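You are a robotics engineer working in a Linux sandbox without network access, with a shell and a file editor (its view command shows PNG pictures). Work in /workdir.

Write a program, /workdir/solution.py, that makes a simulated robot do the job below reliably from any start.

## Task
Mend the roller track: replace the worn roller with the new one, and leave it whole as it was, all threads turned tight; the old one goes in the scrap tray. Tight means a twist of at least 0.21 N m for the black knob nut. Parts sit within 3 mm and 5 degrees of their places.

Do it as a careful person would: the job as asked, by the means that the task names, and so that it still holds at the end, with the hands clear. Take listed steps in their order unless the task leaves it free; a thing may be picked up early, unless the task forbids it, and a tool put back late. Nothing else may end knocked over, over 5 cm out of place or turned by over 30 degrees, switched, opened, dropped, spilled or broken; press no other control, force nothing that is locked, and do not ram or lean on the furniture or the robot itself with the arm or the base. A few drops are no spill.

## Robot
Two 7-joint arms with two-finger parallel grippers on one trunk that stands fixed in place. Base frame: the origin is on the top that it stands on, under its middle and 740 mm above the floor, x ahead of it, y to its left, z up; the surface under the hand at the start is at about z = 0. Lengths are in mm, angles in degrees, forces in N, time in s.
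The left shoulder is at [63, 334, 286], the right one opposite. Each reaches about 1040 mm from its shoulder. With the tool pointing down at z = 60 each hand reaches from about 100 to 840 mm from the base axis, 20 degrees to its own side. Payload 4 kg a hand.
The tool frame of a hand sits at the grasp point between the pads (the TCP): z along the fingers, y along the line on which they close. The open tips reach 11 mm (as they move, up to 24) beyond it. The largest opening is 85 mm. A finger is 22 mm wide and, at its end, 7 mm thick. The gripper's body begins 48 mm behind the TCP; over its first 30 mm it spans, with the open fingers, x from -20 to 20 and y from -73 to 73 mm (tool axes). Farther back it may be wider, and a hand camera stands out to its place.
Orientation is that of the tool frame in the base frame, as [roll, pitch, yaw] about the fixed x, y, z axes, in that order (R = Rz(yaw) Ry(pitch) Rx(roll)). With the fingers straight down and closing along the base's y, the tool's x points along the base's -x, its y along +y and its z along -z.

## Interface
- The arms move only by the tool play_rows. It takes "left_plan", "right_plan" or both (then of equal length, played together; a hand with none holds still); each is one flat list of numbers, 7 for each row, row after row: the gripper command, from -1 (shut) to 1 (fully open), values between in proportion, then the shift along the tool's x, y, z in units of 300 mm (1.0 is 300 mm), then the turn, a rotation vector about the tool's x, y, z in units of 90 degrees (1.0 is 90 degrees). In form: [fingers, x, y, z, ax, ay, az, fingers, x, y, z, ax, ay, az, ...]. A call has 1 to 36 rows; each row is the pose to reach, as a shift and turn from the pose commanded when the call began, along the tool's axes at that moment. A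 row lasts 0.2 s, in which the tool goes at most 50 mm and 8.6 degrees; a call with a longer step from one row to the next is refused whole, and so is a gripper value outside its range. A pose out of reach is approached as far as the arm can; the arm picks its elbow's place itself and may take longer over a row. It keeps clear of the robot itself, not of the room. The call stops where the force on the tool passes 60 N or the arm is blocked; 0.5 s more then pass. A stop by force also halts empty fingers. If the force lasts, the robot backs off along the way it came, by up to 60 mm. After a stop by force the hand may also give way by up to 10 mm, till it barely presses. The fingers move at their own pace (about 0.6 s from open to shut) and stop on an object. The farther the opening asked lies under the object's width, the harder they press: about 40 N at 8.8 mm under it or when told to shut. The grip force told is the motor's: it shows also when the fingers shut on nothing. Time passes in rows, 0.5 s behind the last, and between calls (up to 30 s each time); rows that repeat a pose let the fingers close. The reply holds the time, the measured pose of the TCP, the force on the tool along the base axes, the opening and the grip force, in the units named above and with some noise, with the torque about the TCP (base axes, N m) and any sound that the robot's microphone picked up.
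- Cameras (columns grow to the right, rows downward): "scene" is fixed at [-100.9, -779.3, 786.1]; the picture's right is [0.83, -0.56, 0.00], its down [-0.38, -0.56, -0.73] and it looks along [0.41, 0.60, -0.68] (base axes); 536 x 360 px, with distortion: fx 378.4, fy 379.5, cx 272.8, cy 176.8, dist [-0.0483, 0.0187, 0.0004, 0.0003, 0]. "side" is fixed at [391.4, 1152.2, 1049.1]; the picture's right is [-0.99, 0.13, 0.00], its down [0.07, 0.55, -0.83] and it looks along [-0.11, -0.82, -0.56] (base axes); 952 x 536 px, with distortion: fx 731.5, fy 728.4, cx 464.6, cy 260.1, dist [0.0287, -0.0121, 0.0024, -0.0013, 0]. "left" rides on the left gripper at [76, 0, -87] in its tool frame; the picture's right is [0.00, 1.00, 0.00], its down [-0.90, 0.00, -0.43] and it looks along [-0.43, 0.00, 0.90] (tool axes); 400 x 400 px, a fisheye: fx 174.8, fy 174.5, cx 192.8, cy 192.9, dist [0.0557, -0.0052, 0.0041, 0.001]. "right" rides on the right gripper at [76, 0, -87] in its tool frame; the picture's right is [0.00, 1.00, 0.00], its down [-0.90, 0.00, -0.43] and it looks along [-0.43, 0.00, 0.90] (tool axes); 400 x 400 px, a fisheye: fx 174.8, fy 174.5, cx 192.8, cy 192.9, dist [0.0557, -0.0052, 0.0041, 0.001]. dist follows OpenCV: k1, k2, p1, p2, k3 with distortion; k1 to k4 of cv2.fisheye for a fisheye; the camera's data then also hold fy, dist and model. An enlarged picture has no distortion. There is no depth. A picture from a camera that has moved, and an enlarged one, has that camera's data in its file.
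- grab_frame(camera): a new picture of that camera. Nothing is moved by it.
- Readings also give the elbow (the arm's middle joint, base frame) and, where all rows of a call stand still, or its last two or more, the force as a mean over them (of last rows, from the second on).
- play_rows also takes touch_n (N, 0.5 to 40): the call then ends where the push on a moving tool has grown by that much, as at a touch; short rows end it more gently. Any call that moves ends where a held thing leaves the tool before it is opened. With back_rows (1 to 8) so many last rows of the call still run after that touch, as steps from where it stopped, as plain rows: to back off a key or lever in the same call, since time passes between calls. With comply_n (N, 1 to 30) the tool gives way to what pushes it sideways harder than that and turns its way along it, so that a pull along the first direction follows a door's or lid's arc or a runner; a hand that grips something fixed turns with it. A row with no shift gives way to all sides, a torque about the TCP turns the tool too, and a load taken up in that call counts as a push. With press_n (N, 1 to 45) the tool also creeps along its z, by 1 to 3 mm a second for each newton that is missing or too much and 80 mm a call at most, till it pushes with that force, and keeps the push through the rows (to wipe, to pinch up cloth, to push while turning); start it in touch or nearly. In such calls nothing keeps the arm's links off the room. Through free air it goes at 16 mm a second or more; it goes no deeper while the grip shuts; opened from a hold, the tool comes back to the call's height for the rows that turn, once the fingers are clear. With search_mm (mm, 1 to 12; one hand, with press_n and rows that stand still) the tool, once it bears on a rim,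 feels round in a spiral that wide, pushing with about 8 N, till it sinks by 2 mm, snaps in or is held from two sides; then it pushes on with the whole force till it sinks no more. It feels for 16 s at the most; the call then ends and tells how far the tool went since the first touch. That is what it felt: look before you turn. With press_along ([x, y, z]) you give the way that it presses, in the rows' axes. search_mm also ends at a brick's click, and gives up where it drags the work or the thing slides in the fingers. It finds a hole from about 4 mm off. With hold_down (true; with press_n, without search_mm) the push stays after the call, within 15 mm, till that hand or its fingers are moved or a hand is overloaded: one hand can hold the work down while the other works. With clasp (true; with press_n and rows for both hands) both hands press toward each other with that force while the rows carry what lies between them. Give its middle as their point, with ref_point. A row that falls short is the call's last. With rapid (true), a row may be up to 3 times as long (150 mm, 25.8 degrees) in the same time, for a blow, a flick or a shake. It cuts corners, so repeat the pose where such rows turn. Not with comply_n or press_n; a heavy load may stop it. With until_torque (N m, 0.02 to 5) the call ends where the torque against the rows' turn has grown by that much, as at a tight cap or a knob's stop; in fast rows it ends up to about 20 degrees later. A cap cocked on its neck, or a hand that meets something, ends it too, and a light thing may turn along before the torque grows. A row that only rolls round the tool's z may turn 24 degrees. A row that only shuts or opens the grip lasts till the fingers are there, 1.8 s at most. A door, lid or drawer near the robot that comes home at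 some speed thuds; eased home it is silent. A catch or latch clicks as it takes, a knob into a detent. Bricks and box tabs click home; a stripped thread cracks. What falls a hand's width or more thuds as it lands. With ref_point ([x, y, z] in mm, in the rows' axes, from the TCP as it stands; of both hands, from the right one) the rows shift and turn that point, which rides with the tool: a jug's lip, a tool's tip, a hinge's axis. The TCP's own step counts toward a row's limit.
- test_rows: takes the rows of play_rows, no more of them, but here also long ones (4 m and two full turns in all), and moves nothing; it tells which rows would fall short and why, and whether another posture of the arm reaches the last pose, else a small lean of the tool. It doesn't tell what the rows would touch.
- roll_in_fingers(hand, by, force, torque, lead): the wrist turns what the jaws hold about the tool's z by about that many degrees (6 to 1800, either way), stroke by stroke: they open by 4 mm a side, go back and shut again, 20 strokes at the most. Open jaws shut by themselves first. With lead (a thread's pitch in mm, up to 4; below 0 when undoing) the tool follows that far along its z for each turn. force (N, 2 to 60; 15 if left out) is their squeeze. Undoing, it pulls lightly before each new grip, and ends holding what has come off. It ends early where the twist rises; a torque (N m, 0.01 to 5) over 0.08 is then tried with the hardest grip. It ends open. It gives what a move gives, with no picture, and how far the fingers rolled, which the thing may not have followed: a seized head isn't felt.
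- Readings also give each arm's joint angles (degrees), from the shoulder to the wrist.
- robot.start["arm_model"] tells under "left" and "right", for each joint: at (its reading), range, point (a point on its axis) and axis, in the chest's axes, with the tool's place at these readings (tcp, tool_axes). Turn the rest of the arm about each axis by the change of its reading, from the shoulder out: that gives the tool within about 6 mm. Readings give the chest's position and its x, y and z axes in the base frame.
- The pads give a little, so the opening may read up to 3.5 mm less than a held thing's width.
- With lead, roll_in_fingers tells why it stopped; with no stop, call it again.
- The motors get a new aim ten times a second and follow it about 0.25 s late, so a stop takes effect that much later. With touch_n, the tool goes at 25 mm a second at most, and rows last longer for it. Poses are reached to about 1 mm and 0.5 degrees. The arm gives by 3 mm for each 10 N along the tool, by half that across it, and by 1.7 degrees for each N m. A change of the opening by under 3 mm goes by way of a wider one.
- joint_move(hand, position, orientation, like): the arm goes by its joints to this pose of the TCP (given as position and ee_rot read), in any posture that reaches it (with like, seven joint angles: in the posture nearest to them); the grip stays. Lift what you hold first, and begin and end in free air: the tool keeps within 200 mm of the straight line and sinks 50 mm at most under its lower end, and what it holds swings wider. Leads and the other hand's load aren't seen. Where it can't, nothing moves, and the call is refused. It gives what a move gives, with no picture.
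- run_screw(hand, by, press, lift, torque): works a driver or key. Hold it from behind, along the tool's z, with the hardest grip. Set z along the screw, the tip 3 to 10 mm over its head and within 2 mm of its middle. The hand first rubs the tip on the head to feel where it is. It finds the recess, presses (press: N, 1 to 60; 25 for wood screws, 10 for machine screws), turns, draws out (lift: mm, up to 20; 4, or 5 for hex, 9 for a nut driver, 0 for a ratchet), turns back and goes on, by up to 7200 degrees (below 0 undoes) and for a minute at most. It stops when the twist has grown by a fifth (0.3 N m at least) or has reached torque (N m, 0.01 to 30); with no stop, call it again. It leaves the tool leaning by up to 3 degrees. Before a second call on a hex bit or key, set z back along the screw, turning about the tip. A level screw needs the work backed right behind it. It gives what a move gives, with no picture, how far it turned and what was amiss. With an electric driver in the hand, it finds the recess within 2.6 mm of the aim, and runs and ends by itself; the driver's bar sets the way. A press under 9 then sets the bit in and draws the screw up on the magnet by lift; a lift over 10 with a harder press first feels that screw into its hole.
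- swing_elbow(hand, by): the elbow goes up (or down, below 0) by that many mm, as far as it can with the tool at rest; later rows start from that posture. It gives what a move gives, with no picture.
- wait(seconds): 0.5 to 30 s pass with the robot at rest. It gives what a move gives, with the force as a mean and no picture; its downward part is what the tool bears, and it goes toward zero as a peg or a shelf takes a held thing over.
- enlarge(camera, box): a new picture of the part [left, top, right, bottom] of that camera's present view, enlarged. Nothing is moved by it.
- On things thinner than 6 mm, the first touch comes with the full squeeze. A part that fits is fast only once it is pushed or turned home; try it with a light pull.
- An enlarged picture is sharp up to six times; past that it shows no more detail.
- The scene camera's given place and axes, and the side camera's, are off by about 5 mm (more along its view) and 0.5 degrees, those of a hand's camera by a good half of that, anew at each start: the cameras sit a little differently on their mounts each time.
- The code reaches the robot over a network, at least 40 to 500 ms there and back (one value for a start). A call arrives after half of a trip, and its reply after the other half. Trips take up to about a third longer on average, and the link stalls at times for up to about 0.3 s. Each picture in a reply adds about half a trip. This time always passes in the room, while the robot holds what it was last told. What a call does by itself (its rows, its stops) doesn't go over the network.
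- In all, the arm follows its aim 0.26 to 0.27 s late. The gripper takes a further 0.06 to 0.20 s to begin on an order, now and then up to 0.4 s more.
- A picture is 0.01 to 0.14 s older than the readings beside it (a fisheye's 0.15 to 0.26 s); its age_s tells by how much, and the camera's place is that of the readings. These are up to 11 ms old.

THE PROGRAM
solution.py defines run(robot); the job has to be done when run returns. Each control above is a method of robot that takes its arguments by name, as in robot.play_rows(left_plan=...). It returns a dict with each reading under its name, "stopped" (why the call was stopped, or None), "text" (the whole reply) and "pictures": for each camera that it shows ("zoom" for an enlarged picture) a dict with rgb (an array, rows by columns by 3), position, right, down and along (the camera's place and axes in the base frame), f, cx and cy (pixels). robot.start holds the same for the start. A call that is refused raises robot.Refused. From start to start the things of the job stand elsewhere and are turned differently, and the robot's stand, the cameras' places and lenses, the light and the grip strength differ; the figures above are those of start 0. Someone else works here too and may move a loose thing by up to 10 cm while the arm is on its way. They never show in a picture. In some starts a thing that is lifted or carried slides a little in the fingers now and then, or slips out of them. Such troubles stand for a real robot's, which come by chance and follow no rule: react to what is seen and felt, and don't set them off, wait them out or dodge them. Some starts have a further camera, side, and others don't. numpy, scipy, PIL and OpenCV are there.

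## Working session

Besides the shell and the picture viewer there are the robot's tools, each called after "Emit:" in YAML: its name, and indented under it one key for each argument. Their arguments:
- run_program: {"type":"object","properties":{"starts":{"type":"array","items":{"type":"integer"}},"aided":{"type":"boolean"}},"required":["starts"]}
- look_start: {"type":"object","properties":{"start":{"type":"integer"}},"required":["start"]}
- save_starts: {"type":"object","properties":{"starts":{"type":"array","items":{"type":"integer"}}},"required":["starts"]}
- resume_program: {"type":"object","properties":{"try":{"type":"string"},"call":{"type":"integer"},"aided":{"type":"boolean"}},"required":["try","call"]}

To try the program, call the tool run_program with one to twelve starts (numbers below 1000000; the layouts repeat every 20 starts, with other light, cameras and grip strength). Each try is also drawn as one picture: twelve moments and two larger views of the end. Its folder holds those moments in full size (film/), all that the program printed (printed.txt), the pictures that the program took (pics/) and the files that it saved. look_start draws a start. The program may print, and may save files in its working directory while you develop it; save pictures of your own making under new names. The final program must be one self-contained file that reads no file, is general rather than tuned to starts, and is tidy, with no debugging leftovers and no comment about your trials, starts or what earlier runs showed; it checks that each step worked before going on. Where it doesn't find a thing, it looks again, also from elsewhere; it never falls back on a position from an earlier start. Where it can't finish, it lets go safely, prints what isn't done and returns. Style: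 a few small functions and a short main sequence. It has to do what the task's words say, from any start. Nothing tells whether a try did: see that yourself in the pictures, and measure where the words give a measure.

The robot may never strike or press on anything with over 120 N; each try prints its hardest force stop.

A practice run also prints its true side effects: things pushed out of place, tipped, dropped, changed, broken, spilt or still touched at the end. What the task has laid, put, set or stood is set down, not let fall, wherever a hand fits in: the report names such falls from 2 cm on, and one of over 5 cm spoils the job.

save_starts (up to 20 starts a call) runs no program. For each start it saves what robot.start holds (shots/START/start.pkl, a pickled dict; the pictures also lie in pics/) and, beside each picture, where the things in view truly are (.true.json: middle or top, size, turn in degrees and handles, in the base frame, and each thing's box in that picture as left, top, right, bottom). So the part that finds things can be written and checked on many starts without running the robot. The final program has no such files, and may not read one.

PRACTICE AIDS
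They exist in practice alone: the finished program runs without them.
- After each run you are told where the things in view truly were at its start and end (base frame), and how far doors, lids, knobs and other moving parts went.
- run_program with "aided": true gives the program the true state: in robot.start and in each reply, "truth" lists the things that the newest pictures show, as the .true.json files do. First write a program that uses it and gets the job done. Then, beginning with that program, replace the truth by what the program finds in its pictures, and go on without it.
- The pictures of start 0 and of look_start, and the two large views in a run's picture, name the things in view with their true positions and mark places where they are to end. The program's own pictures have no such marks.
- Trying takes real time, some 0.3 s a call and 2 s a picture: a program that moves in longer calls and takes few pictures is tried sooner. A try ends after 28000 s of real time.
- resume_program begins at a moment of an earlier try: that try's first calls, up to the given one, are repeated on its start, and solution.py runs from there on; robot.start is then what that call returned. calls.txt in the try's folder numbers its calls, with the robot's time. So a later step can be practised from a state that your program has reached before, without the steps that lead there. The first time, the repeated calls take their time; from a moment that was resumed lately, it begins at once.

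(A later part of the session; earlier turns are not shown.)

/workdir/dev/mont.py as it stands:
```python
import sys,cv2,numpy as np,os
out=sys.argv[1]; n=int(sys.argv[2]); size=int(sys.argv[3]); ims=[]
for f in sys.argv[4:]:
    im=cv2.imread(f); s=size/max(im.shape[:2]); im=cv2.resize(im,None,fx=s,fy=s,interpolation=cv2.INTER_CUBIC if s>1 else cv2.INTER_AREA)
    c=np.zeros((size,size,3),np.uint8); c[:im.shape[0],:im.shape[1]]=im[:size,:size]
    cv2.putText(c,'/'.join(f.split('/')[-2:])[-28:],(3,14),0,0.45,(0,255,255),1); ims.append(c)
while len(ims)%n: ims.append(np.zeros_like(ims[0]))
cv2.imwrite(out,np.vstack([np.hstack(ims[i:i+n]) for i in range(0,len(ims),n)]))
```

Emit:
run_program:
  starts: [0]
  aided: true

```text
start 0: the program ran to its end; ended at 247 s after 36 calls; force stops 0; side effects: rt nut1 is still touched; picture: runs/004_start0/film.png
truly, at the start (base frame, mm): roller middle [290.0, -85.0, 36.0], turned -90.0 degrees; roller middle [290.0, -135.0, 36.0], turned -90.0 degrees; roller middle [290.0, -185.0, 36.0], turned -90.0 degrees; roller middle [290.0, -235.0, 36.0], turned -90.0 degrees; roller middle [256.0, 106.0, 28.0], turned -89.0 degrees; roller middle [290.0, -335.0, 36.0], turned -90.0 degrees; guide rail middle [222.0, -210.0, 54.0], turned -90.0 degrees; guide rail middle [358.0, -210.0, 54.0], turned -90.0 degrees; black knob nut middle [222.0, -210.0, 70.0], turned -90.0 degrees; black knob nut middle [358.0, -210.0, 70.0], turned -90.0 degrees; worn roller middle [290.0, -285.0, 36.0], turned -90.0 degrees; scrap tray top [300.0, -510.0, 4.0], turned -90.0 degrees; scrap tray middle [300.0, -510.0, 18.0], turned -90.0 degrees; leaflet middle [537.0, -214.0, 133.0], turned -99.0 degrees; roller rest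 middle [256.0, 107.0, 17.0], turned -89.0 degrees
truly, at the end (base frame, mm): roller middle [290.0, -85.0, 36.0], turned -90.0 degrees; roller middle [290.0, -135.0, 36.0], turned -90.0 degrees; roller middle [290.0, -185.0, 36.0], turned -90.0 degrees; roller middle [290.0, -235.0, 36.0], turned -90.0 degrees; roller middle [256.0, 106.0, 28.0], turned -89.0 degrees; roller middle [290.0, -335.0, 36.0], turned -90.0 degrees; guide rail middle [222.0, -210.0, 54.0], turned -90.0 degrees; guide rail middle [358.0, -210.0, 54.0], turned -90.0 degrees; black knob nut middle [222.0, -210.0, 70.0], turned -90.0 degrees; black knob nut middle [358.0, -210.0, 81.0], turned -68.0 degrees; worn roller middle [290.0, -285.0, 36.0], turned -90.0 degrees; scrap tray top [300.0, -510.0, 4.0], turned -90.0 degrees; leaflet middle [537.0, -214.0, 133.0], turned -99.0 degrees; scrap tray middle [300.0, -510.0, 18.0], turned -90.0 degrees; roller rest middle [256.0, 107.0, 17.0], turned -89.0 degrees
rolled: -360.0
strokes: 3 
[('black knob nut', [222.0, -210.0, 70.0], -90.0, 0), ('black knob nut', [358.0, -210.0, 71.0], -75.0, 0)]
roll t 93.5 [357.9, -210.7, 88.9] [179.8, 0.6, 89.8] F [-1.6, 0.6, -0.4] T [0.0, 0.04, -0.02] gap 39.8 0.0 J [74.7, 54.7, 30.3, 65.4, -27.0, 65.9, -134.3] None
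s rolled: -360.0
strokes: 3 
[('black knob nut', [222.0, -210.0, 70.0], -90.0, 0), ('black knob nut', [358.0, -210.0, 72.0], -70.0, 0)]
roll t 132.0 [357.7, -209.5, 90.3] [179.2, 0.9, 89.5] F [-0.5, -0.4, -0.1] T [0.0, 0.0, 0.0] gap 38.7 0.2 J [73.7, 53.5, 27.2, 66.4, -23.9, 64.1, -135.7] None
s rolled: -360.0
strokes: 3 
[('black knob nut', [222.0, -210.0, 70.0], -90.0, 0), ('black knob nut', [358.0, -210.0, 73.0], -68.0, 0)]
roll t 170.6 [357.5, -210.1, 91.3] [179.2, 0.0, 89.3] F [-0.1, -0.8, 0.1] T [-0.02, 0.04, 0.03] gap 38.7 0.0 J [73.2, 53.9, 25.9, 65.0, -22.0, 65.3, -137.1] None
s rolled: -360.0
strokes: 3 
[('black knob nut', [222.0, -210.0, 70.0], -90.0, 0), ('black knob nut', [358.0, -210.0, 74.0], -68.0, 0)]
roll t 209.2 [358.0, -210.1, 92.4] [-180.0, -0.9, 89.2] F [0.4, -0.3, -0.7] T [0.02, 0.0, 0.0] gap 38.7 0.1 J [72.1, 54.5, 24.6, 63.0, -21.0, 67.4, -137.7] None
s rolled: -360.0
strokes: 3 
[('black knob nut', [222.0, -210.0, 70.0], -90.0, 0), ('black knob nut', [358.0, -210.0, 75.0], -68.0, 0)]
roll t 245.4 [358.1, -209.2, 99.0] [-179.6, -1.0, 89.4] F [0.3, -0.1, -0.6] T [0.02, -0.04, 0.01] gap 26.1 40.2 J [71.5, 54.1, 23.7, 62.2, -20.3, 68.6, -138.3] it has come off its thread and is still held
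s rolled: -360.0
strokes: 3
stopped: it has come off its thread and is still held 
[('black knob nut', [222.0, -210.0, 70.0], -90.0, 0), ('black knob nut', [358.0, -210.0, 81.0], -68.0, 1)]
time_s: 245.4
left_position: [358.1, -209.2, 99.0]
left_ee_rot: [-179.6, -1.0, 89.4]
left_contact_force: [0.3, -0.1, -0.6]
left_ft_torque: [0.02, -0.04, 0.01]
left_finger_gap: 26.1
left_grasp_force: 40.2
left_joint angles: [71.5, 54.1, 23.7, 62.2, -20.3, 68.6, -138.3]
left_elbow: [176.9, 4.8, 531.5]
right_position: [415.9, -512.4, 303.9]
right_ee_rot: [-180.0, 0.0, -180.0]
right_contact_force: [-0.2, -0.6, 0.1]
right_ft_torque: [-0.01, 0.0, 0.02]
right_finger_gap: 85.5
right_grasp_force: 0.1
right_joint angles: [3.6, 14.8, 40.2, 93.0, -9.8, 75.8, -141.9]
right_elbow: [171.3, -331.7, 691.3]
chest position: [-0.1, -0.2, 286.0]
chest axes: [[1.0, 0.0, 0.0], [0.0, 1.0, 0.0], [0.0, 0.0, 1.0]]
fingers rolled: -360.0
strokes: 3
stopped: it has come off its thread and is still held
```

```bash
cd /workdir; cd $(ls -d runs/* | tail -1); head -30 printed.txt | cut -c1-220; cat calls.txt | tr '\n' ';'; python3 ../../dev/mont.py ../../dev/m.png 4 400 a0.png a1.png b0.png b5.png
```

```text
 t 3.2 [356.9, -210.4, 250.1] [179.9, 0.4, -89.7] F [0.0, 0.1, -0.8] T [-0.02, -0.01, -0.01] gap 85.1 0.1 J [62.8, 46.3, 4.3, 46.6, -3.0, 87.5, 30.0] None
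 t 6.7 [359.5, -211.4, 119.4] [-180.0, -0.2, -90.3] F [0.7, 0.1, 0.6] T [0.01, 0.0, 0.01] gap 50.5 0.2 J [63.0, 51.1, 4.7, 61.6, -4.1, 67.3, 31.8] None
[('black knob nut', [222.0, -210.0, 70.0], -90.0, 0), ('black knob nut', [358.0, -210.0, 70.0], -90.0, 0)]
 t 10.3 [358.4, -209.6, 87.2] [180.0, -0.2, -89.8] F [-0.4, 0.5, 0.6] T [-0.01, 0.02, -0.01] gap 50.5 0.0 J [62.9, 52.8, 4.4, 64.3, -4.1, 62.8, 31.4] None
 t 11.9 [357.7, -210.5, 87.5] [-179.7, 0.1, -90.3] F [0.8, -1.3, -0.6] T [-0.02, -0.01, 0.0] gap 50.5 0.0 J [63.3, 53.0, 4.6, 63.8, -3.7, 63.3, 31.4] None
 t 13.2 [357.9, -210.5, 87.6] [-179.7, 0.1, -90.3] F [-0.4, -0.1, 0.6] T [0.06, 0.02, -0.03] gap 28.0 40.1 J [63.3, 53.0, 4.6, 63.9, -3.7, 63.2, 31.5] None
[('black knob nut', [222.0, -210.0, 70.0], -90.0, 0), ('black knob nut', [358.0, -210.0, 70.0], -90.0, 0)]
turn t 16.0 [357.9, -210.4, 87.6] [-179.7, 0.1, -88.2] F [2.8, -2.3, -0.7] T [0.03, 0.01, -0.06] gap 28.0 39.7 J [63.5, 53.0, 5.1, 63.9, -4.1, 63.2, 29.6] None
turn t 17.6 [357.9, -210.4, 87.6] [-179.7, 0.1, -86.2] F [1.5, -1.7, -0.6] T [0.01, 0.06, -0.02] gap 28.0 40.2 J [63.7, 53.0, 5.5, 63.9, -4.5, 63.2, 27.8] None
turn t 19.2 [358.0, -210.4, 87.6] [-179.7, 0.0, -84.0] F [2.7, -2.0, 1.2] T [0.02, 0.01, 0.0] gap 28.0 40.0 J [63.9, 52.9, 6.0, 64.0, -5.0, 63.1, 26.0] None
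turn t 20.7 [358.0, -210.4, 87.6] [-179.7, -0.1, -82.2] F [2.3, -1.7, 0.0] T [0.05, 0.04, -0.05] gap 28.0 40.1 J [64.1, 52.9, 6.3, 64.1, -5.3, 63.1, 24.4] None
turn t 22.3 [358.0, -210.4, 87.6] [-179.7, -0.1, -80.0] F [1.9, -2.0, 0.1] T [0.02, 0.04, -0.05] gap 28.0 39.8 J [64.3, 52.9, 6.8, 64.2, -5.8, 63.0, 22.5] None
turn t 23.8 [358.0, -210.4, 87.6] [-179.7, 0.0, -78.0] F [2.1, -2.4, -0.8] T [-0.08, -0.21, -0.04] gap 28.0 39.5 J [64.5, 53.0, 7.2, 64.0, -6.2, 63.3, 20.7] None
roll t 55.4 [358.1, -209.7, 87.9] [-179.6, 0.5, 90.2] F [-0.5, 0.0, 0.5] T [0.0, 0.0, 0.01] gap 40.6 0.0 J [76.8, 56.0, 36.3, 65.2, -32.7, 68.1, -131.4] None
s rolled: -360.0
strokes: 3 
[('black knob nut', [222.0, -210.0, 70.0], -90.0, 0), ('black knob nut', [358.0, -210.0, 71.0], -75.0, 0)]
roll t 93.5 [357.9, -210.7, 88.9] [179.8, 0.6, 89.8] F [-1.6, 0.6, -0.4] T [0.0, 0.04, -0.02] gap 39.8 0.0 J [74.7, 54.7, 30.3, 65.4, -27.0, 65.9, -134.3] None
s rolled: -360.0
strokes: 3 
[('black knob nut', [222.0, -210.0, 70.0], -90.0, 0), ('black knob nut', [358.0, -210.0, 72.0], -70.0, 0)]
roll t 132.0 [357.7, -209.5, 90.3] [179.2, 0.9, 89.5] F [-0.5, -0.4, -0.1] T [0.0, 0.0, 0.0] gap 38.7 0.2 J [73.7, 53.5, 27.2, 66.4, -23.9, 64.1, -135.7] None
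s rolled: -360.0
strokes: 3 
[('black knob nut', [222.0, -210.0, 70.0], -90.0, 0), ('black knob nut', [358.0, -210.0, 73.0], -68.0, 0)]
roll t 170.6 [357.5, -210.1, 91.3] [179.2, 0.0, 89.3] F [-0.1, -0.8, 0.1] T [-0.02, 0.04, 0.03] gap 38.7 0.0 J [73.2, 53.9, 25.9, 65.0, -22.0, 65.3, -137.1] None
s rolled: -360.0
strokes: 3 
[('black knob nut', [222.0, -210.0, 70.0], -90.0, 0), ('black knob nut', [358.0, -210.0, 74.0], -68.0, 0)]
roll t 209.2 [358.0, -210.1, 92.4] [-180.0, -0.9, 89.2] F [0.4, -0.3, -0.7] T [0.02, 0.0, 0.0] gap 38.7 0.1 J [72.1, 54.5, 24.6, 63.0, -21.0, 67.4, -137.7] None
1 3.2 s play_rows;2 4.8 s play_rows;3 6.7 s play_rows;4 7.1 s grab_frame;5 7.7 s enlarge;6 10.3 s play_rows;7 11.9 s play_rows;8 13.2 s play_rows;9 13.7 s grab_frame;10 14.3 s enlarge;11 16.0 s play_rows;12 17.6 s play_rows;13 19.2 s play_rows;14 20.7 s play_rows;15 22.3 s play_rows;16 23.8 s play_rows;17 25.1 s play_rows;18 26.8 s play_rows;19 55.4 s roll_in_fingers;20 55.7 s grab_frame;21 56.3 s enlarge;22 93.5 s roll_in_fingers;23 93.9 s grab_frame;24 94.4 s enlarge;25 132.0 s roll_in_fingers;26 132.4 s grab_frame;27 133.0 s enlarge;28 170.6 s roll_in_fingers;29 171.0 s grab_frame;30 171.6 s enlarge;31 209.2 s roll_in_fingers;32 209.6 s grab_frame;33 210.2 s enlarge;34 245.4 s roll_in_fingers;35 245.8 s grab_frame;36 246.5 s enlarge;
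```

View /workdir/dev/m.png

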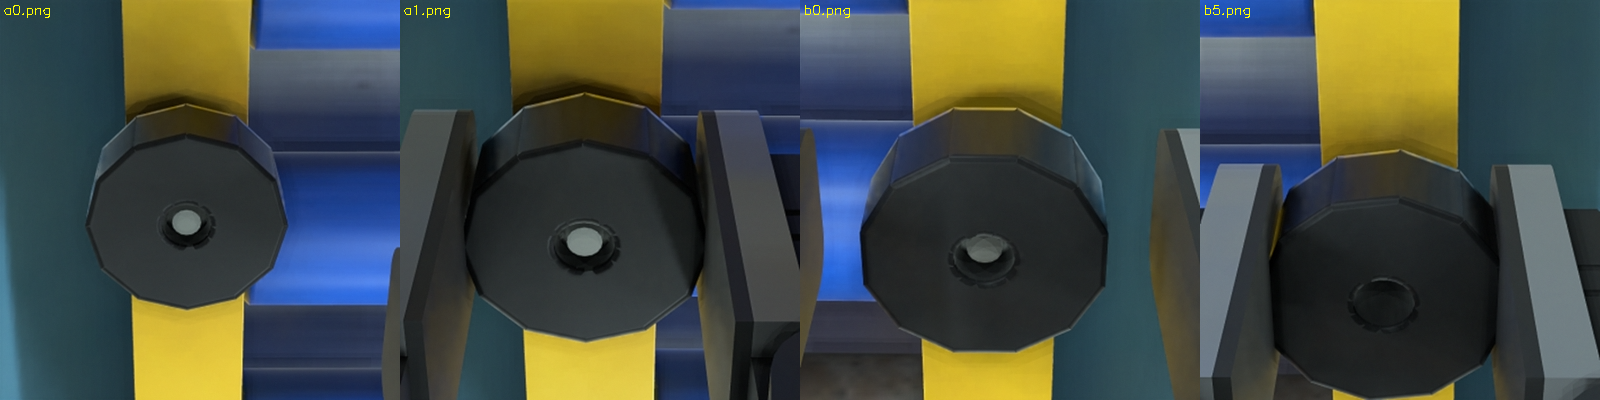

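```bash
cd /workdir; ls -la --time-style=full-iso runs/004_start0 | head -30 | cut -c30-; ls -la --time-style=full-iso solution.py runs; python3 - <<'E'
import pickle,numpy as np
from scipy.spatial.transform import Rotation as Rot
np.set_printoptions(precision=3,suppress=True,linewidth=150)
for s in (0,5,13):
  d=pickle.load(open(f'shots/{s}/start.pkl','rb'))
  for n in ('left','right'):
    m=d['arm_model'][n]
    P=np.array(m['point']);A=np.array(m['axis']);A/=np.linalg.norm(A,axis=1)[:,None];tcp=np.array(m['tcp']);T=np.array(m['tool_axes']).T
    q=-np.radians(m['at'])
    R=np.eye(3);t=np.zeros(3);out=[]
    for i in range(7):
        out.append((R@P[i]+t,R@A[i]))
        r=Rot.from_rotvec(A[i]*q[i]).as_matrix()
        t=R@(P[i]-r@P[i])+t;R=R@r
    if s==0:
        for o in out: print(o)
    print(s,n,R@tcp+t,(R@T).ravel())
E
```

```text
096 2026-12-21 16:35:40.199362481 +0000 .
096 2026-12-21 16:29:38.483350015 +0000 ..
520 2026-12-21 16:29:50.943350444 +0000 a0.pkl
442 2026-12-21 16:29:50.939350444 +0000 a0.png
520 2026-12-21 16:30:02.039328994 +0000 a1.pkl
347 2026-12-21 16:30:02.035350827 +0000 a1.png
520 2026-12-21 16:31:09.674191208 +0000 b0.pkl
186 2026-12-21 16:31:09.671353158 +0000 b0.png
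520 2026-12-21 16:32:02.894410263 +0000 b1.pkl
725 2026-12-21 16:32:02.891354992 +0000 b1.png
520 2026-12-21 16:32:48.158166638 +0000 b2.pkl
925 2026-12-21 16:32:48.155356552 +0000 b2.png
520 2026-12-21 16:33:33.045439774 +0000 b3.pkl
941 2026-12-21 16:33:33.043358099 +0000 b3.png
520 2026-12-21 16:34:20.483835073 +0000 b4.pkl
336 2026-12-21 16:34:20.479359734 +0000 b4.png
520 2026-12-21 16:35:09.131520591 +0000 b5.pkl
558 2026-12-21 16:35:09.127361410 +0000 b5.png
746 1970-01-01 00:00:00.000000000 +0000 calls.txt
096 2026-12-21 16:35:40.179362480 +0000 film
689 1970-01-01 00:00:00.000000000 +0000 film.png
096 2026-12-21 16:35:09.095535890 +0000 pics
606 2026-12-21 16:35:09.131520591 +0000 printed.txt
223 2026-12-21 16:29:38.491015381 +0000 solution.py
-rw-r--r-- 1 agent agent 3223 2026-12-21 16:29:03.475348808 +0000 solution.py

runs:
total 20
drwxr-xr-x 5 agent agent 4096 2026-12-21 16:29:38.483350015 +0000 .
drwxr-xr-x 7 agent agent 4096 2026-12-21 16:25:34.987341623 +0000 ..
drwxr-xr-x 4 agent agent 4096 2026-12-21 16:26:12.539342917 +0000 002_start0
drwxr-xr-x 4 agent agent 4096 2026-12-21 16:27:46.539346157 +0000 003_start0
drwxr-xr-x 4 agent agent 4096 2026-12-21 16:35:40.199362481 +0000 004_start0
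(array([  60. ,  330. , -128.3]), array([ 0.,  0., -1.]))
(array([ 59.999, 335.382,   0.   ]), array([0., 1., 0.]))
(array([ 60.028, 341.743, 210.398]), array([ 0., -0.,  1.]))
(array([ 60.054, 335.388, 420.773]), array([ 0.,  1., -0.]))
(array([ 60.001, 328.959, 629.203]), array([-0.,  0.,  1.]))
(array([ 59.992, 328.839, 735.121]), array([-0.,  1., -0.]))
(array([ 60.02 , 328.689, 902.621]), array([0., 0., 1.]))
0 left [  59.995  328.701 1044.621] [-1.  0.  0. -0. -1.  0.  0.  0.  1.]
(array([  60. , -330. , -128.3]), array([0., 0., 1.]))
(array([  59.957, -335.408,    0.   ]), array([-0.,  1.,  0.]))
(array([  59.933, -341.744,  210.422]), array([ 0., -0., -1.]))
(array([  59.974, -335.369,  420.81 ]), array([0., 1., 0.]))
(array([  60.037, -328.996,  629.223]), array([ 0., -0., -1.]))
(array([  59.964, -328.793,  735.176]), array([ 0.,  1., -0.]))
(array([  59.979, -328.652,  902.676]), array([-0.,  0., -1.]))
0 right [  59.973 -328.667 1044.676] [-1. -0.  0.  0. -1. -0.  0. -0.  1.]
5 left [  60.022  328.529 1044.626] [-1. -0. -0.  0. -1. -0. -0. -0.  1.]
5 right [  59.932 -328.688 1044.679] [-1.  0. -0. -0. -1. -0. -0. -0.  1.]
13 left [  59.93   328.747 1044.607] [-1. -0.  0.  0. -1. -0.  0. -0.  1.]
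13 right [  59.86  -328.625 1044.672] [-1.  0. -0. -0. -1.  0. -0. -0.  1.]
```

```bash
cd /workdir; cat > dev/base.py <<'E'
import numpy as np, cv2, pickle
from scipy.spatial.transform import Rotation as Rot

def rz(a): return Rot.from_euler('z',a,degrees=True).as_matrix()
def ry(a): return Rot.from_euler('y',a,degrees=True).as_matrix()
def frame(h,lean=0.0):
    "camera side toward heading h; lean>0 puts the wrist toward the camera side"
    return rz(h)@ry(lean)@np.diag([1.,-1,-1])

class Arm:
    def __init__(s, robot, name):
        s.robot, s.name = robot, name
        s.r = robot.start
        s.grip = 1.0 if s.r[name+'_grasp_force']<10 and s.gap>80 else (-1.0 if s.r[name+'_grasp_force']>10 else s.gap/42.5-1)
        s.sync()
    def sync(s): s.cp,s.cR=s.p,s.R
    @property
    def p(s): return np.array(s.r[s.name+'_position'],float)
    @property
    def R(s): return Rot.from_euler('xyz',s.r[s.name+'_ee_rot'],degrees=True).as_matrix()
    @property
    def gap(s): return s.r[s.name+'_finger_gap']
    @property
    def F(s): return np.array(s.r[s.name+'_contact_force'])
    @property
    def T(s): return np.array(s.r[s.name+'_ft_torque'])
    def show(s,tag=''):
        r=s.r;n=s.name
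        print(tag,'t',r['time_s'],r[n+'_position'],r[n+'_ee_rot'],'F',r[n+'_contact_force'],'T',r[n+'_ft_torque'],'gap',r[n+'_finger_gap'],r[n+'_grasp_force'],'J',[round(j) for j in r[n+'_joint angles']],r.get('stopped') or '',r.get('sound') or '')
    def play(s, rows, **kw):
        s.r = s.robot.play_rows(**{s.name+'_plan':[float(v) for r in rows for v in r]}, **kw)
        if s.r['stopped'] or 'press_n' in kw or 'comply_n' in kw: s.sync()
        else:
            r=np.array(rows[-1],float); s.cp=s.cp+s.cR@r[1:4]*300; s.cR=s.cR@Rot.from_rotvec(r[4:7]*90,degrees=True).as_matrix()
        s.grip=rows[-1][0]
        return s.r
    def row(s,p,R,g=None):
        return [s.grip if g is None else g,*(s.cR.T@(np.array(p,float)-s.cp)/300),*(Rot.from_matrix(s.cR.T@R).as_rotvec(degrees=True)/90)]
    def rows(s,p,R,step=40,rstep=8):
        r=np.array(s.row(p,R)[1:])
        n=int(max(1,np.ceil(np.linalg.norm(r[:3])*300/step),np.ceil(np.linalg.norm(r[3:])*90/rstep)))
        return [[s.grip,*(r*k/n)] for k in range(1,n+1)]
    def move(s,p,R=None,step=40,hold=0,**kw):
        R=s.cR if R is None else R
        while True:
            rows=s.rows(p,R,step)
            last=len(rows)+hold<=36
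            s.play(rows+[rows[-1]]*hold if last else rows[:30],**kw)
            if last or s.r['stopped']: return s.r
    def fingers(s,gap,n=1):
        s.grip=float(np.clip(gap/42.5-1,-1,1))
        return s.play([[s.grip,0,0,0,0,0,0]]*n)
    def wait(s,t=0.5):
        s.r=s.robot.wait(seconds=t)
def save(name,pic):
    cv2.imwrite(name+'.png',pic['rgb'][:,:,::-1]); pickle.dump(pic,open(name+'.pkl','wb'))
def fish(d,k):
    r=np.hypot(d[0],d[1]); th=np.arctan2(r,d[2])
    t=th*(1+k[0]*th**2+k[1]*th**4+k[2]*th**6+k[3]*th**8)
    return t*d[0]/r,t*d[1]/r
def zoom(A,P,h,name,show='knob'):
    pic=A.robot.start['pictures'].get(A.name) or dict(dist=[0.0557,-0.0052,0.0041,0.001],f=174.8,fy=174.5,cx=192.8,cy=192.9)
    d=A.R.T@(np.array(P,float)-A.p)-[76,0,-87]
    d=np.array([[0,1,0],[-.9023,0,-.4311],[-.4311,0,.9023]])@d
    a,b=fish(d,pic['dist']); u,v=pic['cx']+pic['f']*a,pic['cy']+pic['fy']*b
    r=A.robot.enlarge(camera=A.name,box=[int(u-h),int(v-h),int(u+h),int(v+h)])
    save(name,r['pictures']['zoom'])
    print(name,[ (t['name'],t.get('centre'),t['yaw'],t.get('tilt')) for t in r.get('truth',[]) if show in t['name']])
E
cat dev/base.py > solution.py; cat >> solution.py <<'E'
def roll(g,a0,a1,step=23):
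    n=int(np.ceil(abs(a1-a0)/step))
    return [[g,0,0,0,0,0,(a0+(a1-a0)*k/n)/90] for k in range(1,n+1)]
def run(robot):
    L=Arm(robot,'left');R=Arm(robot,'right')
    K=np.array([358,-210,70.])
    L.grip=0.1
    L.move([358,-210,250],frame(-90)); L.show()
    for i in range(2): L.wait(); L.show('wait')
    L.move([358,-210,120]); L.show()
    for i in range(2): L.wait(); L.show('wait')
    for d in ([.5,0,0],[1,0,0],[.5,0,0],[0,0,0],[0,.5,0],[0,1,0],[0,0,0]):
        L.move(np.array([358,-210,120])+d); L.show(f'step {d}')
    L.move([358,-210,87],hold=1); L.show()
    L.play(roll(0.1,0,90)); L.show('pre')
    o=38/42.5-1
    for i in range(10):
        try:
            L.play([[-1,0,0,0,0,0,0]]+roll(-1,0,-240)); L.show('undo')
        except robot.Refused as e: print(e); raise
        z=L.cp[2]
        L.move(L.cp+[0,0,3]); L.show('  pull')
        if L.F[2]>-3: break
        L.move(L.cp+[0,0,-3+0.67]); 
        L.play([[o,0,0,0,0,0,0]]+roll(o,0,240)); L.show('  back')
    zoom(L,K,33,'a0')
    L.move(L.cp+[0,0,20],step=10); L.show('up')
    zoom(L,K+[0,0,15],45,'a1')
    print(L.r['text'])
E
```

```text
(no output)
```

Emit:
run_program:
  starts: [0]
  aided: true

```text
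start 0: the program ran to its end; ended at 55 s after 28 calls; force stops 0; side effects: rt nut1 is still touched; picture: runs/005_start0/film.png
truly, at the start (base frame, mm): roller middle [290.0, -85.0, 36.0], turned -90.0 degrees; roller middle [290.0, -135.0, 36.0], turned -90.0 degrees; roller middle [290.0, -185.0, 36.0], turned -90.0 degrees; roller middle [290.0, -235.0, 36.0], turned -90.0 degrees; roller middle [256.0, 106.0, 28.0], turned -89.0 degrees; roller middle [290.0, -335.0, 36.0], turned -90.0 degrees; guide rail middle [222.0, -210.0, 54.0], turned -90.0 degrees; guide rail middle [358.0, -210.0, 54.0], turned -90.0 degrees; black knob nut middle [222.0, -210.0, 70.0], turned -90.0 degrees; black knob nut middle [358.0, -210.0, 70.0], turned -90.0 degrees; worn roller middle [290.0, -285.0, 36.0], turned -90.0 degrees; scrap tray top [300.0, -510.0, 4.0], turned -90.0 degrees; scrap tray middle [300.0, -510.0, 18.0], turned -90.0 degrees; leaflet middle [537.0, -214.0, 133.0], turned -99.0 degrees; roller rest middle [256.0, 107.0, 17.0], turned -89.0 degrees
truly, at the end (base frame, mm): roller middle [290.0, -85.0, 36.0], turned -90.0 degrees; roller middle [290.0, -135.0, 36.0], turned -90.0 degrees; roller middle [290.0, -185.0, 36.0], turned -90.0 degrees; roller middle [290.0, -235.0, 36.0], turned -90.0 degrees; roller middle [256.0, 106.0, 28.0], turned -89.0 degrees; roller middle [290.0, -335.0, 36.0], turned -90.0 degrees; guide rail middle [222.0, -210.0, 54.0], turned -90.0 degrees; guide rail middle [358.0, -210.0, 54.0], turned -90.0 degrees; black knob nut middle [222.0, -210.0, 70.0], turned -90.0 degrees; black knob nut middle [358.0, -210.0, 72.0], turned -87.0 degrees; worn roller middle [290.0, -285.0, 36.0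], turned -90.0 degrees; scrap tray top [300.0, -510.0, 4.0], turned -90.0 degrees; leaflet middle [537.0, -214.0, 133.0], turned -99.0 degrees; scrap tray middle [300.0, -510.0, 18.0], turned -90.0 degrees; roller rest middle [256.0, 107.0, 17.0], turned -89.0 degrees
0.06] gap 47.1 0.1 J [63, 53, 4, 64, -4, 63, 31]  
pre t 22.4 [358.0, -210.2, 86.8] [-179.9, 0.1, 179.9] F [0.0, 0.4, -0.3] T [-0.03, 0.0, -0.04] gap 47.1 0.1 J [39, 66, -59, 62, 53, 77, 90]  
undo t 27.4 [358.2, -210.0, 87.5] [179.9, -0.1, 60.2] F [1.3, 3.6, 1.9] T [-0.06, 0.04, -0.01] gap 28.3 39.9 J [84, 61, 54, 65, -48, 75, -94]  
  pull t 28.5 [358.1, -210.0, 87.5] [179.8, -0.2, 60.1] F [1.8, 1.5, -3.0] T [-0.02, -0.06, 0.02] gap 28.3 40.0 J [84, 61, 54, 65, -47, 75, -94]  
  back t 34.4 [358.1, -210.3, 88.7] [-179.9, 0.0, 179.8] F [0.0, -0.3, -0.1] T [0.03, -0.01, -0.01] gap 38.3 0.1 J [39, 66, -59, 62, 53, 77, 90]  
undo t 39.5 [358.0, -209.9, 88.8] [179.9, 0.3, 59.9] F [0.2, 1.3, 2.7] T [-0.02, -0.06, 0.01] gap 26.3 40.2 J [84, 61, 55, 66, -48, 75, -93]  
  pull t 40.6 [358.0, -209.9, 88.8] [179.9, 0.2, 59.8] F [1.5, -1.8, -4.4] T [-0.07, -0.01, 0.01] gap 26.3 39.7 J [84, 61, 55, 65, -48, 75, -93]  
  back t 46.5 [357.9, -210.3, 88.5] [179.9, -0.1, 179.7] F [-0.1, 0.4, 0.2] T [0.02, 0.01, -0.01] gap 38.0 0.2 J [39, 65, -57, 62, 51, 76, 91]  
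undo t 51.5 [358.0, -209.5, 89.4] [179.9, -0.1, 60.3] F [1.6, 3.8, 2.0] T [-0.07, 0.04, 0.0] gap 27.2 39.4 J [85, 63, 60, 65, -52, 77, -92]  
  pull t 52.6 [358.0, -209.5, 89.4] [179.9, -0.2, 60.2] F [2.0, 1.6, -1.9] T [-0.07, -0.01, -0.01] gap 27.2 39.6 J [85, 63, 60, 65, -52, 77, -92]  
a0 [('black knob nut', [222.0, -210.0, 70.0], -90.0, 0), ('black knob nut', [358.0, -210.0, 72.0], -87.0, 0)]
up t 54.6 [357.9, -209.7, 89.4] [-180.0, -0.7, 60.1] F [8.3, -10.5, -26.8] T [-0.32, -0.15, 0.04] gap 27.2 40.0 J [85, 63, 60, 65, -51, 78, -93]  
a1 [('black knob nut', [222.0, -210.0, 70.0], -90.0, 0), ('black knob nut', [358.0, -210.0, 72.0], -87.0, 0)]
time_s: 54.6
left_position: [357.9, -209.7, 89.4]
left_ee_rot: [-180.0, -0.7, 60.1]
left_contact_force: [8.3, -10.5, -26.8]
left_ft_torque: [-0.32, -0.15, 0.04]
left_finger_gap: 27.2
left_grasp_force: 40.0
left_joint angles: [85.2, 63.1, 59.6, 64.6, -51.2, 77.7, -92.6]
left_elbow: [100.5, -47.2, 470.1]
right_position: [416.0, -512.4, 303.7]
right_ee_rot: [-180.0, 0.0, -180.0]
right_contact_force: [0.5, 0.3, -0.1]
right_ft_torque: [-0.02, 0.02, -0.04]
right_finger_gap: 85.5
right_grasp_force: 0.0
right_joint angles: [3.6, 14.8, 40.2, 93.0, -9.8, 75.8, -141.9]
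right_elbow: [172.7, -328.1, 693.9]
left joints allow a turn about the tool's z of: [320.0, -90.0]
chest position: [0.0, -0.3, 286.0]
chest axes: [[1.0, 0.0, -0.0003], [0.0, 1.0, 0.0002], [0.0003, -0.0002, 1.0]]
```

```bash
cd /workdir; cd $(ls -d runs/* | tail -1); cat printed.txt | cut -c1-200 | head -60
```

```text
 t 3.2 [357.2, -210.4, 249.5] [179.9, 0.4, -89.7] F [0.0, 0.1, -0.9] T [-0.02, -0.01, -0.01] gap 47.1 0.0 J [63, 46, 4, 47, -3, 87, 30]  
wait t 4.7 [357.1, -210.4, 250.3] [180.0, 0.3, -89.9] F [-0.3, -0.1, 0.1] T [-0.03, -0.04, -0.01] gap 47.1 0.0 J [63, 46, 4, 47, -3, 87, 30]  
wait t 6.0 [357.1, -210.4, 250.2] [180.0, 0.3, -89.9] F [-0.7, -0.4, 0.5] T [0.01, 0.0, 0.01] gap 47.1 0.2 J [63, 46, 4, 47, -3, 87, 30]  
 t 7.8 [358.5, -210.2, 120.5] [-180.0, -0.2, -89.9] F [0.5, -0.7, 1.2] T [0.03, 0.02, -0.03] gap 47.1 0.1 J [63, 51, 5, 62, -4, 67, 31]  
wait t 9.2 [358.2, -209.7, 119.9] [-180.0, -0.2, -89.9] F [-0.1, 0.7, -0.5] T [0.02, -0.04, 0.0] gap 47.1 0.1 J [63, 51, 5, 62, -4, 67, 31]  
wait t 10.6 [358.2, -209.7, 119.8] [-180.0, -0.1, -89.9] F [-0.8, -0.6, -0.6] T [-0.05, 0.03, 0.01] gap 47.1 0.1 J [63, 51, 5, 62, -4, 67, 31]  
step [0.5, 0, 0] t 11.8 [359.1, -210.5, 120.2] [-180.0, -0.2, -89.9] F [-1.0, -0.1, 0.3] T [-0.02, -0.02, -0.02] gap 47.1 0.1 J [63, 51, 5, 62, -4, 67, 31]  
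step [1, 0, 0] t 12.9 [359.1, -210.4, 119.9] [-180.0, -0.1, -89.9] F [0.2, -0.8, 0.3] T [-0.01, -0.02, -0.01] gap 47.1 0.1 J [63, 51, 5, 62, -4, 67, 31]  
step [0.5, 0, 0] t 14.1 [359.1, -210.4, 119.9] [-180.0, -0.1, -89.9] F [0.6, 1.0, 0.5] T [0.02, 0.02, 0.01] gap 47.1 0.1 J [63, 51, 5, 62, -4, 67, 31]  
step [0, 0, 0] t 15.3 [358.0, -209.7, 119.7] [-180.0, -0.1, -89.9] F [0.6, 0.0, 0.3] T [0.02, -0.03, 0.01] gap 47.1 0.1 J [63, 51, 5, 62, -4, 67, 31]  
step [0, 0.5, 0] t 16.4 [358.2, -209.8, 119.9] [-180.0, -0.1, -89.9] F [0.4, -0.3, 0.0] T [-0.01, 0.0, -0.02] gap 47.1 0.1 J [63, 51, 5, 62, -4, 67, 31]  
step [0, 1, 0] t 17.7 [357.3, -209.3, 119.6] [-180.0, -0.1, -89.9] F [-0.9, -0.7, 0.9] T [0.02, 0.0, 0.01] gap 47.1 0.0 J [63, 51, 5, 62, -4, 67, 31]  
step [0, 0, 0] t 18.8 [357.5, -210.6, 120.1] [-180.0, -0.2, -89.9] F [0.1, -0.2, -0.3] T [0.04, -0.01, 0.03] gap 47.1 0.1 J [63, 51, 5, 62, -4, 67, 31]  
 t 20.2 [357.5, -209.9, 87.1] [-180.0, -0.1, -89.9] F [-0.2, 0.3, 0.4] T [-0.02, 0.0, -0.06] gap 47.1 0.1 J [63, 53, 4, 64, -4, 63, 31]  
pre t 22.4 [358.0, -210.2, 86.8] [-179.9, 0.1, 179.9] F [0.0, 0.4, -0.3] T [-0.03, 0.0, -0.04] gap 47.1 0.1 J [39, 66, -59, 62, 53, 77, 90]  
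undo t 27.4 [358.2, -210.0, 87.5] [179.9, -0.1, 60.2] F [1.3, 3.6, 1.9] T [-0.06, 0.04, -0.01] gap 28.3 39.9 J [84, 61, 54, 65, -48, 75, -94]  
  pull t 28.5 [358.1, -210.0, 87.5] [179.8, -0.2, 60.1] F [1.8, 1.5, -3.0] T [-0.02, -0.06, 0.02] gap 28.3 40.0 J [84, 61, 54, 65, -47, 75, -94]  
  back t 34.4 [358.1, -210.3, 88.7] [-179.9, 0.0, 179.8] F [0.0, -0.3, -0.1] T [0.03, -0.01, -0.01] gap 38.3 0.1 J [39, 66, -59, 62, 53, 77, 90]  
undo t 39.5 [358.0, -209.9, 88.8] [179.9, 0.3, 59.9] F [0.2, 1.3, 2.7] T [-0.02, -0.06, 0.01] gap 26.3 40.2 J [84, 61, 55, 66, -48, 75, -93]  
  pull t 40.6 [358.0, -209.9, 88.8] [179.9, 0.2, 59.8] F [1.5, -1.8, -4.4] T [-0.07, -0.01, 0.01] gap 26.3 39.7 J [84, 61, 55, 65, -48, 75, -93]  
  back t 46.5 [357.9, -210.3, 88.5] [179.9, -0.1, 179.7] F [-0.1, 0.4, 0.2] T [0.02, 0.01, -0.01] gap 38.0 0.2 J [39, 65, -57, 62, 51, 76, 91]  
undo t 51.5 [358.0, -209.5, 89.4] [179.9, -0.1, 60.3] F [1.6, 3.8, 2.0] T [-0.07, 0.04, 0.0] gap 27.2 39.4 J [85, 63, 60, 65, -52, 77, -92]  
  pull t 52.6 [358.0, -209.5, 89.4] [179.9, -0.2, 60.2] F [2.0, 1.6, -1.9] T [-0.07, -0.01, -0.01] gap 27.2 39.6 J [85, 63, 60, 65, -52, 77, -92]  
a0 [('black knob nut', [222.0, -210.0, 70.0], -90.0, 0), ('black knob nut', [358.0, -210.0, 72.0], -87.0, 0)]
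up t 54.6 [357.9, -209.7, 89.4] [-180.0, -0.7, 60.1] F [8.3, -10.5, -26.8] T [-0.32, -0.15, 0.04] gap 27.2 40.0 J [85, 63, 60, 65, -51, 78, -93]  
a1 [('black knob nut', [222.0, -210.0, 70.0], -90.0, 0), ('black knob nut', [358.0, -210.0, 72.0], -87.0, 0)]
time_s: 54.6
left_position: [357.9, -209.7, 89.4]
left_ee_rot: [-180.0, -0.7, 60.1]
left_contact_force: [8.3, -10.5, -26.8]
left_ft_torque: [-0.32, -0.15, 0.04]
left_finger_gap: 27.2
left_grasp_force: 40.0
left_joint angles: [85.2, 63.1, 59.6, 64.6, -51.2, 77.7, -92.6]
left_elbow: [100.5, -47.2, 470.1]
right_position: [416.0, -512.4, 303.7]
right_ee_rot: [-180.0, 0.0, -180.0]
right_contact_force: [0.5, 0.3, -0.1]
right_ft_torque: [-0.02, 0.02, -0.04]
right_finger_gap: 85.5
right_grasp_force: 0.0
right_joint angles: [3.6, 14.8, 40.2, 93.0, -9.8, 75.8, -141.9]
right_elbow: [172.7, -328.1, 693.9]
left joints allow a turn about the tool's z of: [320.0, -90.0]
chest position: [0.0, -0.3, 286.0]
chest axes: [[1.0, 0.0, -0.0003], [0.0, 1.0, 0.0002], [0.0003, -0.0002, 1.0]]
```

```bash
cd /workdir; cat >> dev/base.py <<'E'
def roll(g,a0,a1,dz=0,step=23.5):
    n=int(np.ceil(abs(a1-a0)/step))
    return [[g,0,0,dz/300,0,0,(a0+(a1-a0)*k/n)/90] for k in range(1,n+1)]
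def G(gap): return gap/42.5-1
E
cat dev/base.py > solution.py; cat >> solution.py <<'E'
def undo(L,K):
    L.grip=G(38)
    L.move([K[0],K[1],130],frame(-90)); 
    L.move([K[0],K[1],87],hold=1)
    S=280
    L.play(roll(G(38),0,S/2)); L.show('pre')
    rows=[[-1,0,0,0,0,0,0]]+roll(-1,0,-S)+[[-1,0,0,-5/300,0,0,-S/90]]*2
    L.play(rows); L.show('first')
    for i in range(10):
        z=L.p[2]
        d=5-S/360
        rows=[[-1,0,0,d/300,0,0,0],[G(38),0,0,d/300,0,0,0]]+roll(G(38),0,S,d)+[[-1,0,0,d/300,0,0,S/90]]+roll(-1,S,0,d)+[[-1,0,0,(d-5)/300,0,0,0]]*2
        L.play(rows); L.show(f'undo {i} {L.cp[2]-L.p[2]:.1f}')
        if L.cp[2]-L.p[2]<1.5: break
    zoom(L,K+[0,0,10],33,'a0')
    L.move(L.cp+[0,0,20],step=10); L.show('up')
    L.play(roll(-1,0,S/2)); L.show('mid')
def run(robot):
    L=Arm(robot,'left');R=Arm(robot,'right')
    K=np.array([358,-210,70.])
    L.move([358,-210,250],frame(-90)); L.show()
    undo(L,K)
    zoom(L,K+[0,0,25],45,'a1')
    L.move([K[0],K[1],103],hold=1); L.show()
    L.move([K[0],K[1],85],touch_n=4); L.show('touch')
    zoom(L,K+[0,0,10],33,'a2')
    L.fingers(38); L.show()
    zoom(L,K+[0,0,10],33,'a3')
    L.move([K[0],K[1],92],hold=1); L.show()
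    S=280
    L.play(roll(G(38),0,-S/2)); L.show('pre')
    g=G(24)
    for i in range(10):
        L.play([[g,0,0,0,0,0,0]]); L.show(' grip')
        p0,R0=L.cp.copy(),L.cR.copy()
        L.play(roll(g,0,S,1.5),until_torque=0.1); L.show(f'screw {i}')
        if L.r['stopped']: break
        L.play([[G(38),0,0,0,0,0,0]]+roll(G(38),0,-S,-1.5+S/360)); 
        if i in (0,1): zoom(L,K+[0,0,5],33,f'b{i}')
    print(L.r['text'])
    zoom(L,K+[0,0,5],33,'a4')
E
```

```text
(no output)
```

Emit:
run_program:
  starts: [0]
  aided: true

```text
start 0: the program ran to its end; ended at 208 s after 49 calls; force stops 0; side effects: rt nut1 is still touched; picture: runs/006_start0/film.png
truly, at the start (base frame, mm): roller middle [290.0, -85.0, 36.0], turned -90.0 degrees; roller middle [290.0, -135.0, 36.0], turned -90.0 degrees; roller middle [290.0, -185.0, 36.0], turned -90.0 degrees; roller middle [290.0, -235.0, 36.0], turned -90.0 degrees; roller middle [256.0, 106.0, 28.0], turned -89.0 degrees; roller middle [290.0, -335.0, 36.0], turned -90.0 degrees; guide rail middle [222.0, -210.0, 54.0], turned -90.0 degrees; guide rail middle [358.0, -210.0, 54.0], turned -90.0 degrees; black knob nut middle [222.0, -210.0, 70.0], turned -90.0 degrees; black knob nut middle [358.0, -210.0, 70.0], turned -90.0 degrees; worn roller middle [290.0, -285.0, 36.0], turned -90.0 degrees; scrap tray top [300.0, -510.0, 4.0], turned -90.0 degrees; scrap tray middle [300.0, -510.0, 18.0], turned -90.0 degrees; leaflet middle [537.0, -214.0, 133.0], turned -99.0 degrees; roller rest middle [256.0, 107.0, 17.0], turned -89.0 degrees
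truly, at the end (base frame, mm): roller middle [290.0, -85.0, 36.0], turned -90.0 degrees; roller middle [290.0, -135.0, 36.0], turned -90.0 degrees; roller middle [290.0, -185.0, 36.0], turned -90.0 degrees; roller middle [290.0, -235.0, 36.0], turned -90.0 degrees; roller middle [256.0, 106.0, 28.0], turned -89.0 degrees; roller middle [290.0, -335.0, 36.0], turned -90.0 degrees; guide rail middle [222.0, -210.0, 54.0], turned -90.0 degrees; guide rail middle [359.0, -210.0, 54.0], turned -90.0 degrees; black knob nut middle [222.0, -210.0, 70.0], turned -90.0 degrees; black knob nut middle [358.0, -210.0, 70.0], turned -159.0 degrees; worn roller middle [290.0, -285.0, 36.0], turned -90.0 degrees; scrap tray top [300.0, -510.0, 4.0], turned -90.0 degrees; leaflet middle [537.0, -214.0, 133.0], turned -99.0 degrees; scrap tray middle [300.0, -510.0, 18.0], turned -90.0 degrees; roller rest middle [256.0, 107.0, 17.0], turned -89.0 degrees
 49.9] F [-0.2, -1.0, -0.1] T [-0.01, 0.02, 0.02] gap 27.1 8.2 J [86, 63, 61, 65, -53, 78, -81]  
screw 3 t 154.0 [358.3, -210.2, 87.8] [179.9, -0.1, 129.9] F [-0.5, -1.0, -0.2] T [-0.04, -0.05, 0.01] gap 26.1 4.2 J [39, 67, -61, 62, 55, 78, 139]  
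 grip t 161.3 [357.8, -210.3, 89.2] [179.9, 0.1, 50.2] F [-0.4, -0.4, 0.8] T [0.0, 0.0, 0.0] gap 27.1 8.3 J [86, 63, 60, 65, -53, 78, -82]  
screw 4 t 167.2 [358.1, -210.2, 86.8] [179.8, 0.1, 130.2] F [-0.8, 0.7, 0.2] T [-0.04, 0.08, -0.03] gap 25.5 7.2 J [38, 66, -61, 62, 55, 78, 139]  
 grip t 174.6 [357.9, -210.3, 87.0] [180.0, 0.0, 49.9] F [0.8, 0.6, -0.3] T [-0.03, -0.06, 0.0] gap 27.2 8.1 J [86, 64, 62, 65, -54, 78, -81]  
screw 5 t 180.2 [357.9, -209.9, 86.0] [179.7, 0.2, 129.9] F [-0.8, 2.0, -0.5] T [0.01, 0.0, -0.02] gap 25.9 4.5 J [37, 69, -67, 63, 61, 81, 137]  
 grip t 186.9 [357.4, -210.7, 86.8] [179.7, 0.1, 49.9] F [-0.2, -0.6, 1.4] T [-0.08, -0.05, 0.01] gap 27.1 8.1 J [86, 64, 62, 66, -55, 78, -80]  
screw 6 t 193.2 [357.3, -209.2, 85.9] [179.9, 0.1, 129.9] F [-1.2, 2.9, 2.3] T [0.05, 0.06, 0.0] gap 26.2 4.1 J [37, 70, -68, 63, 62, 81, 136]  
 grip t 200.4 [357.5, -210.8, 85.8] [179.9, 0.1, 50.1] F [0.1, -0.5, 0.1] T [0.03, 0.06, -0.04] gap 27.1 7.7 J [85, 62, 57, 65, -50, 76, -83]  
screw 7 t 206.8 [358.4, -210.2, 85.9] [179.9, 0.2, 133.5] F [0.9, -1.0, 1.3] T [-0.09, 0.01, 0.0] gap 26.1 4.9 J [39, 66, -60, 63, 54, 77, 136] stopped in row 12 (left hand): the torque grew by the amount asked; the commanded pose is now the measured one 
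time_s: 206.8
left_position: [358.4, -210.2, 85.9]
left_ee_rot: [179.9, 0.2, 133.5]
left_contact_force: [0.9, -1.0, 1.3]
left_ft_torque: [-0.09, 0.01, 0.0]
left_finger_gap: 26.1
left_grasp_force: 4.9
left_joint angles: [38.7, 66.1, -59.6, 62.6, 54.2, 76.9, 136.0]
left_elbow: [362.5, 97.5, 461.9]
right_position: [415.9, -512.4, 303.9]
right_ee_rot: [-180.0, 0.0, -180.0]
right_contact_force: [0.7, -0.1, -0.2]
right_ft_torque: [-0.02, -0.02, 0.01]
right_finger_gap: 85.5
right_grasp_force: 0.1
right_joint angles: [3.6, 14.8, 40.2, 93.0, -9.8, 75.8, -141.9]
right_elbow: [171.6, -330.3, 692.9]
left joints allow a turn about the tool's z of: [40.0, -360.0]
chest position: [-0.1, -0.2, 286.0]
chest axes: [[1.0, 0.0, 0.0], [0.0, 1.0, 0.0], [0.0, 0.0, 1.0]]
stopped in row 12 (left hand): the torque grew by the amount asked; the commanded pose is now the measured one
a4 [('black knob nut', [222.0, -210.0, 70.0], -90.0, 0), ('black knob nut', [358.0, -210.0, 70.0], -159.0, 0)]
```

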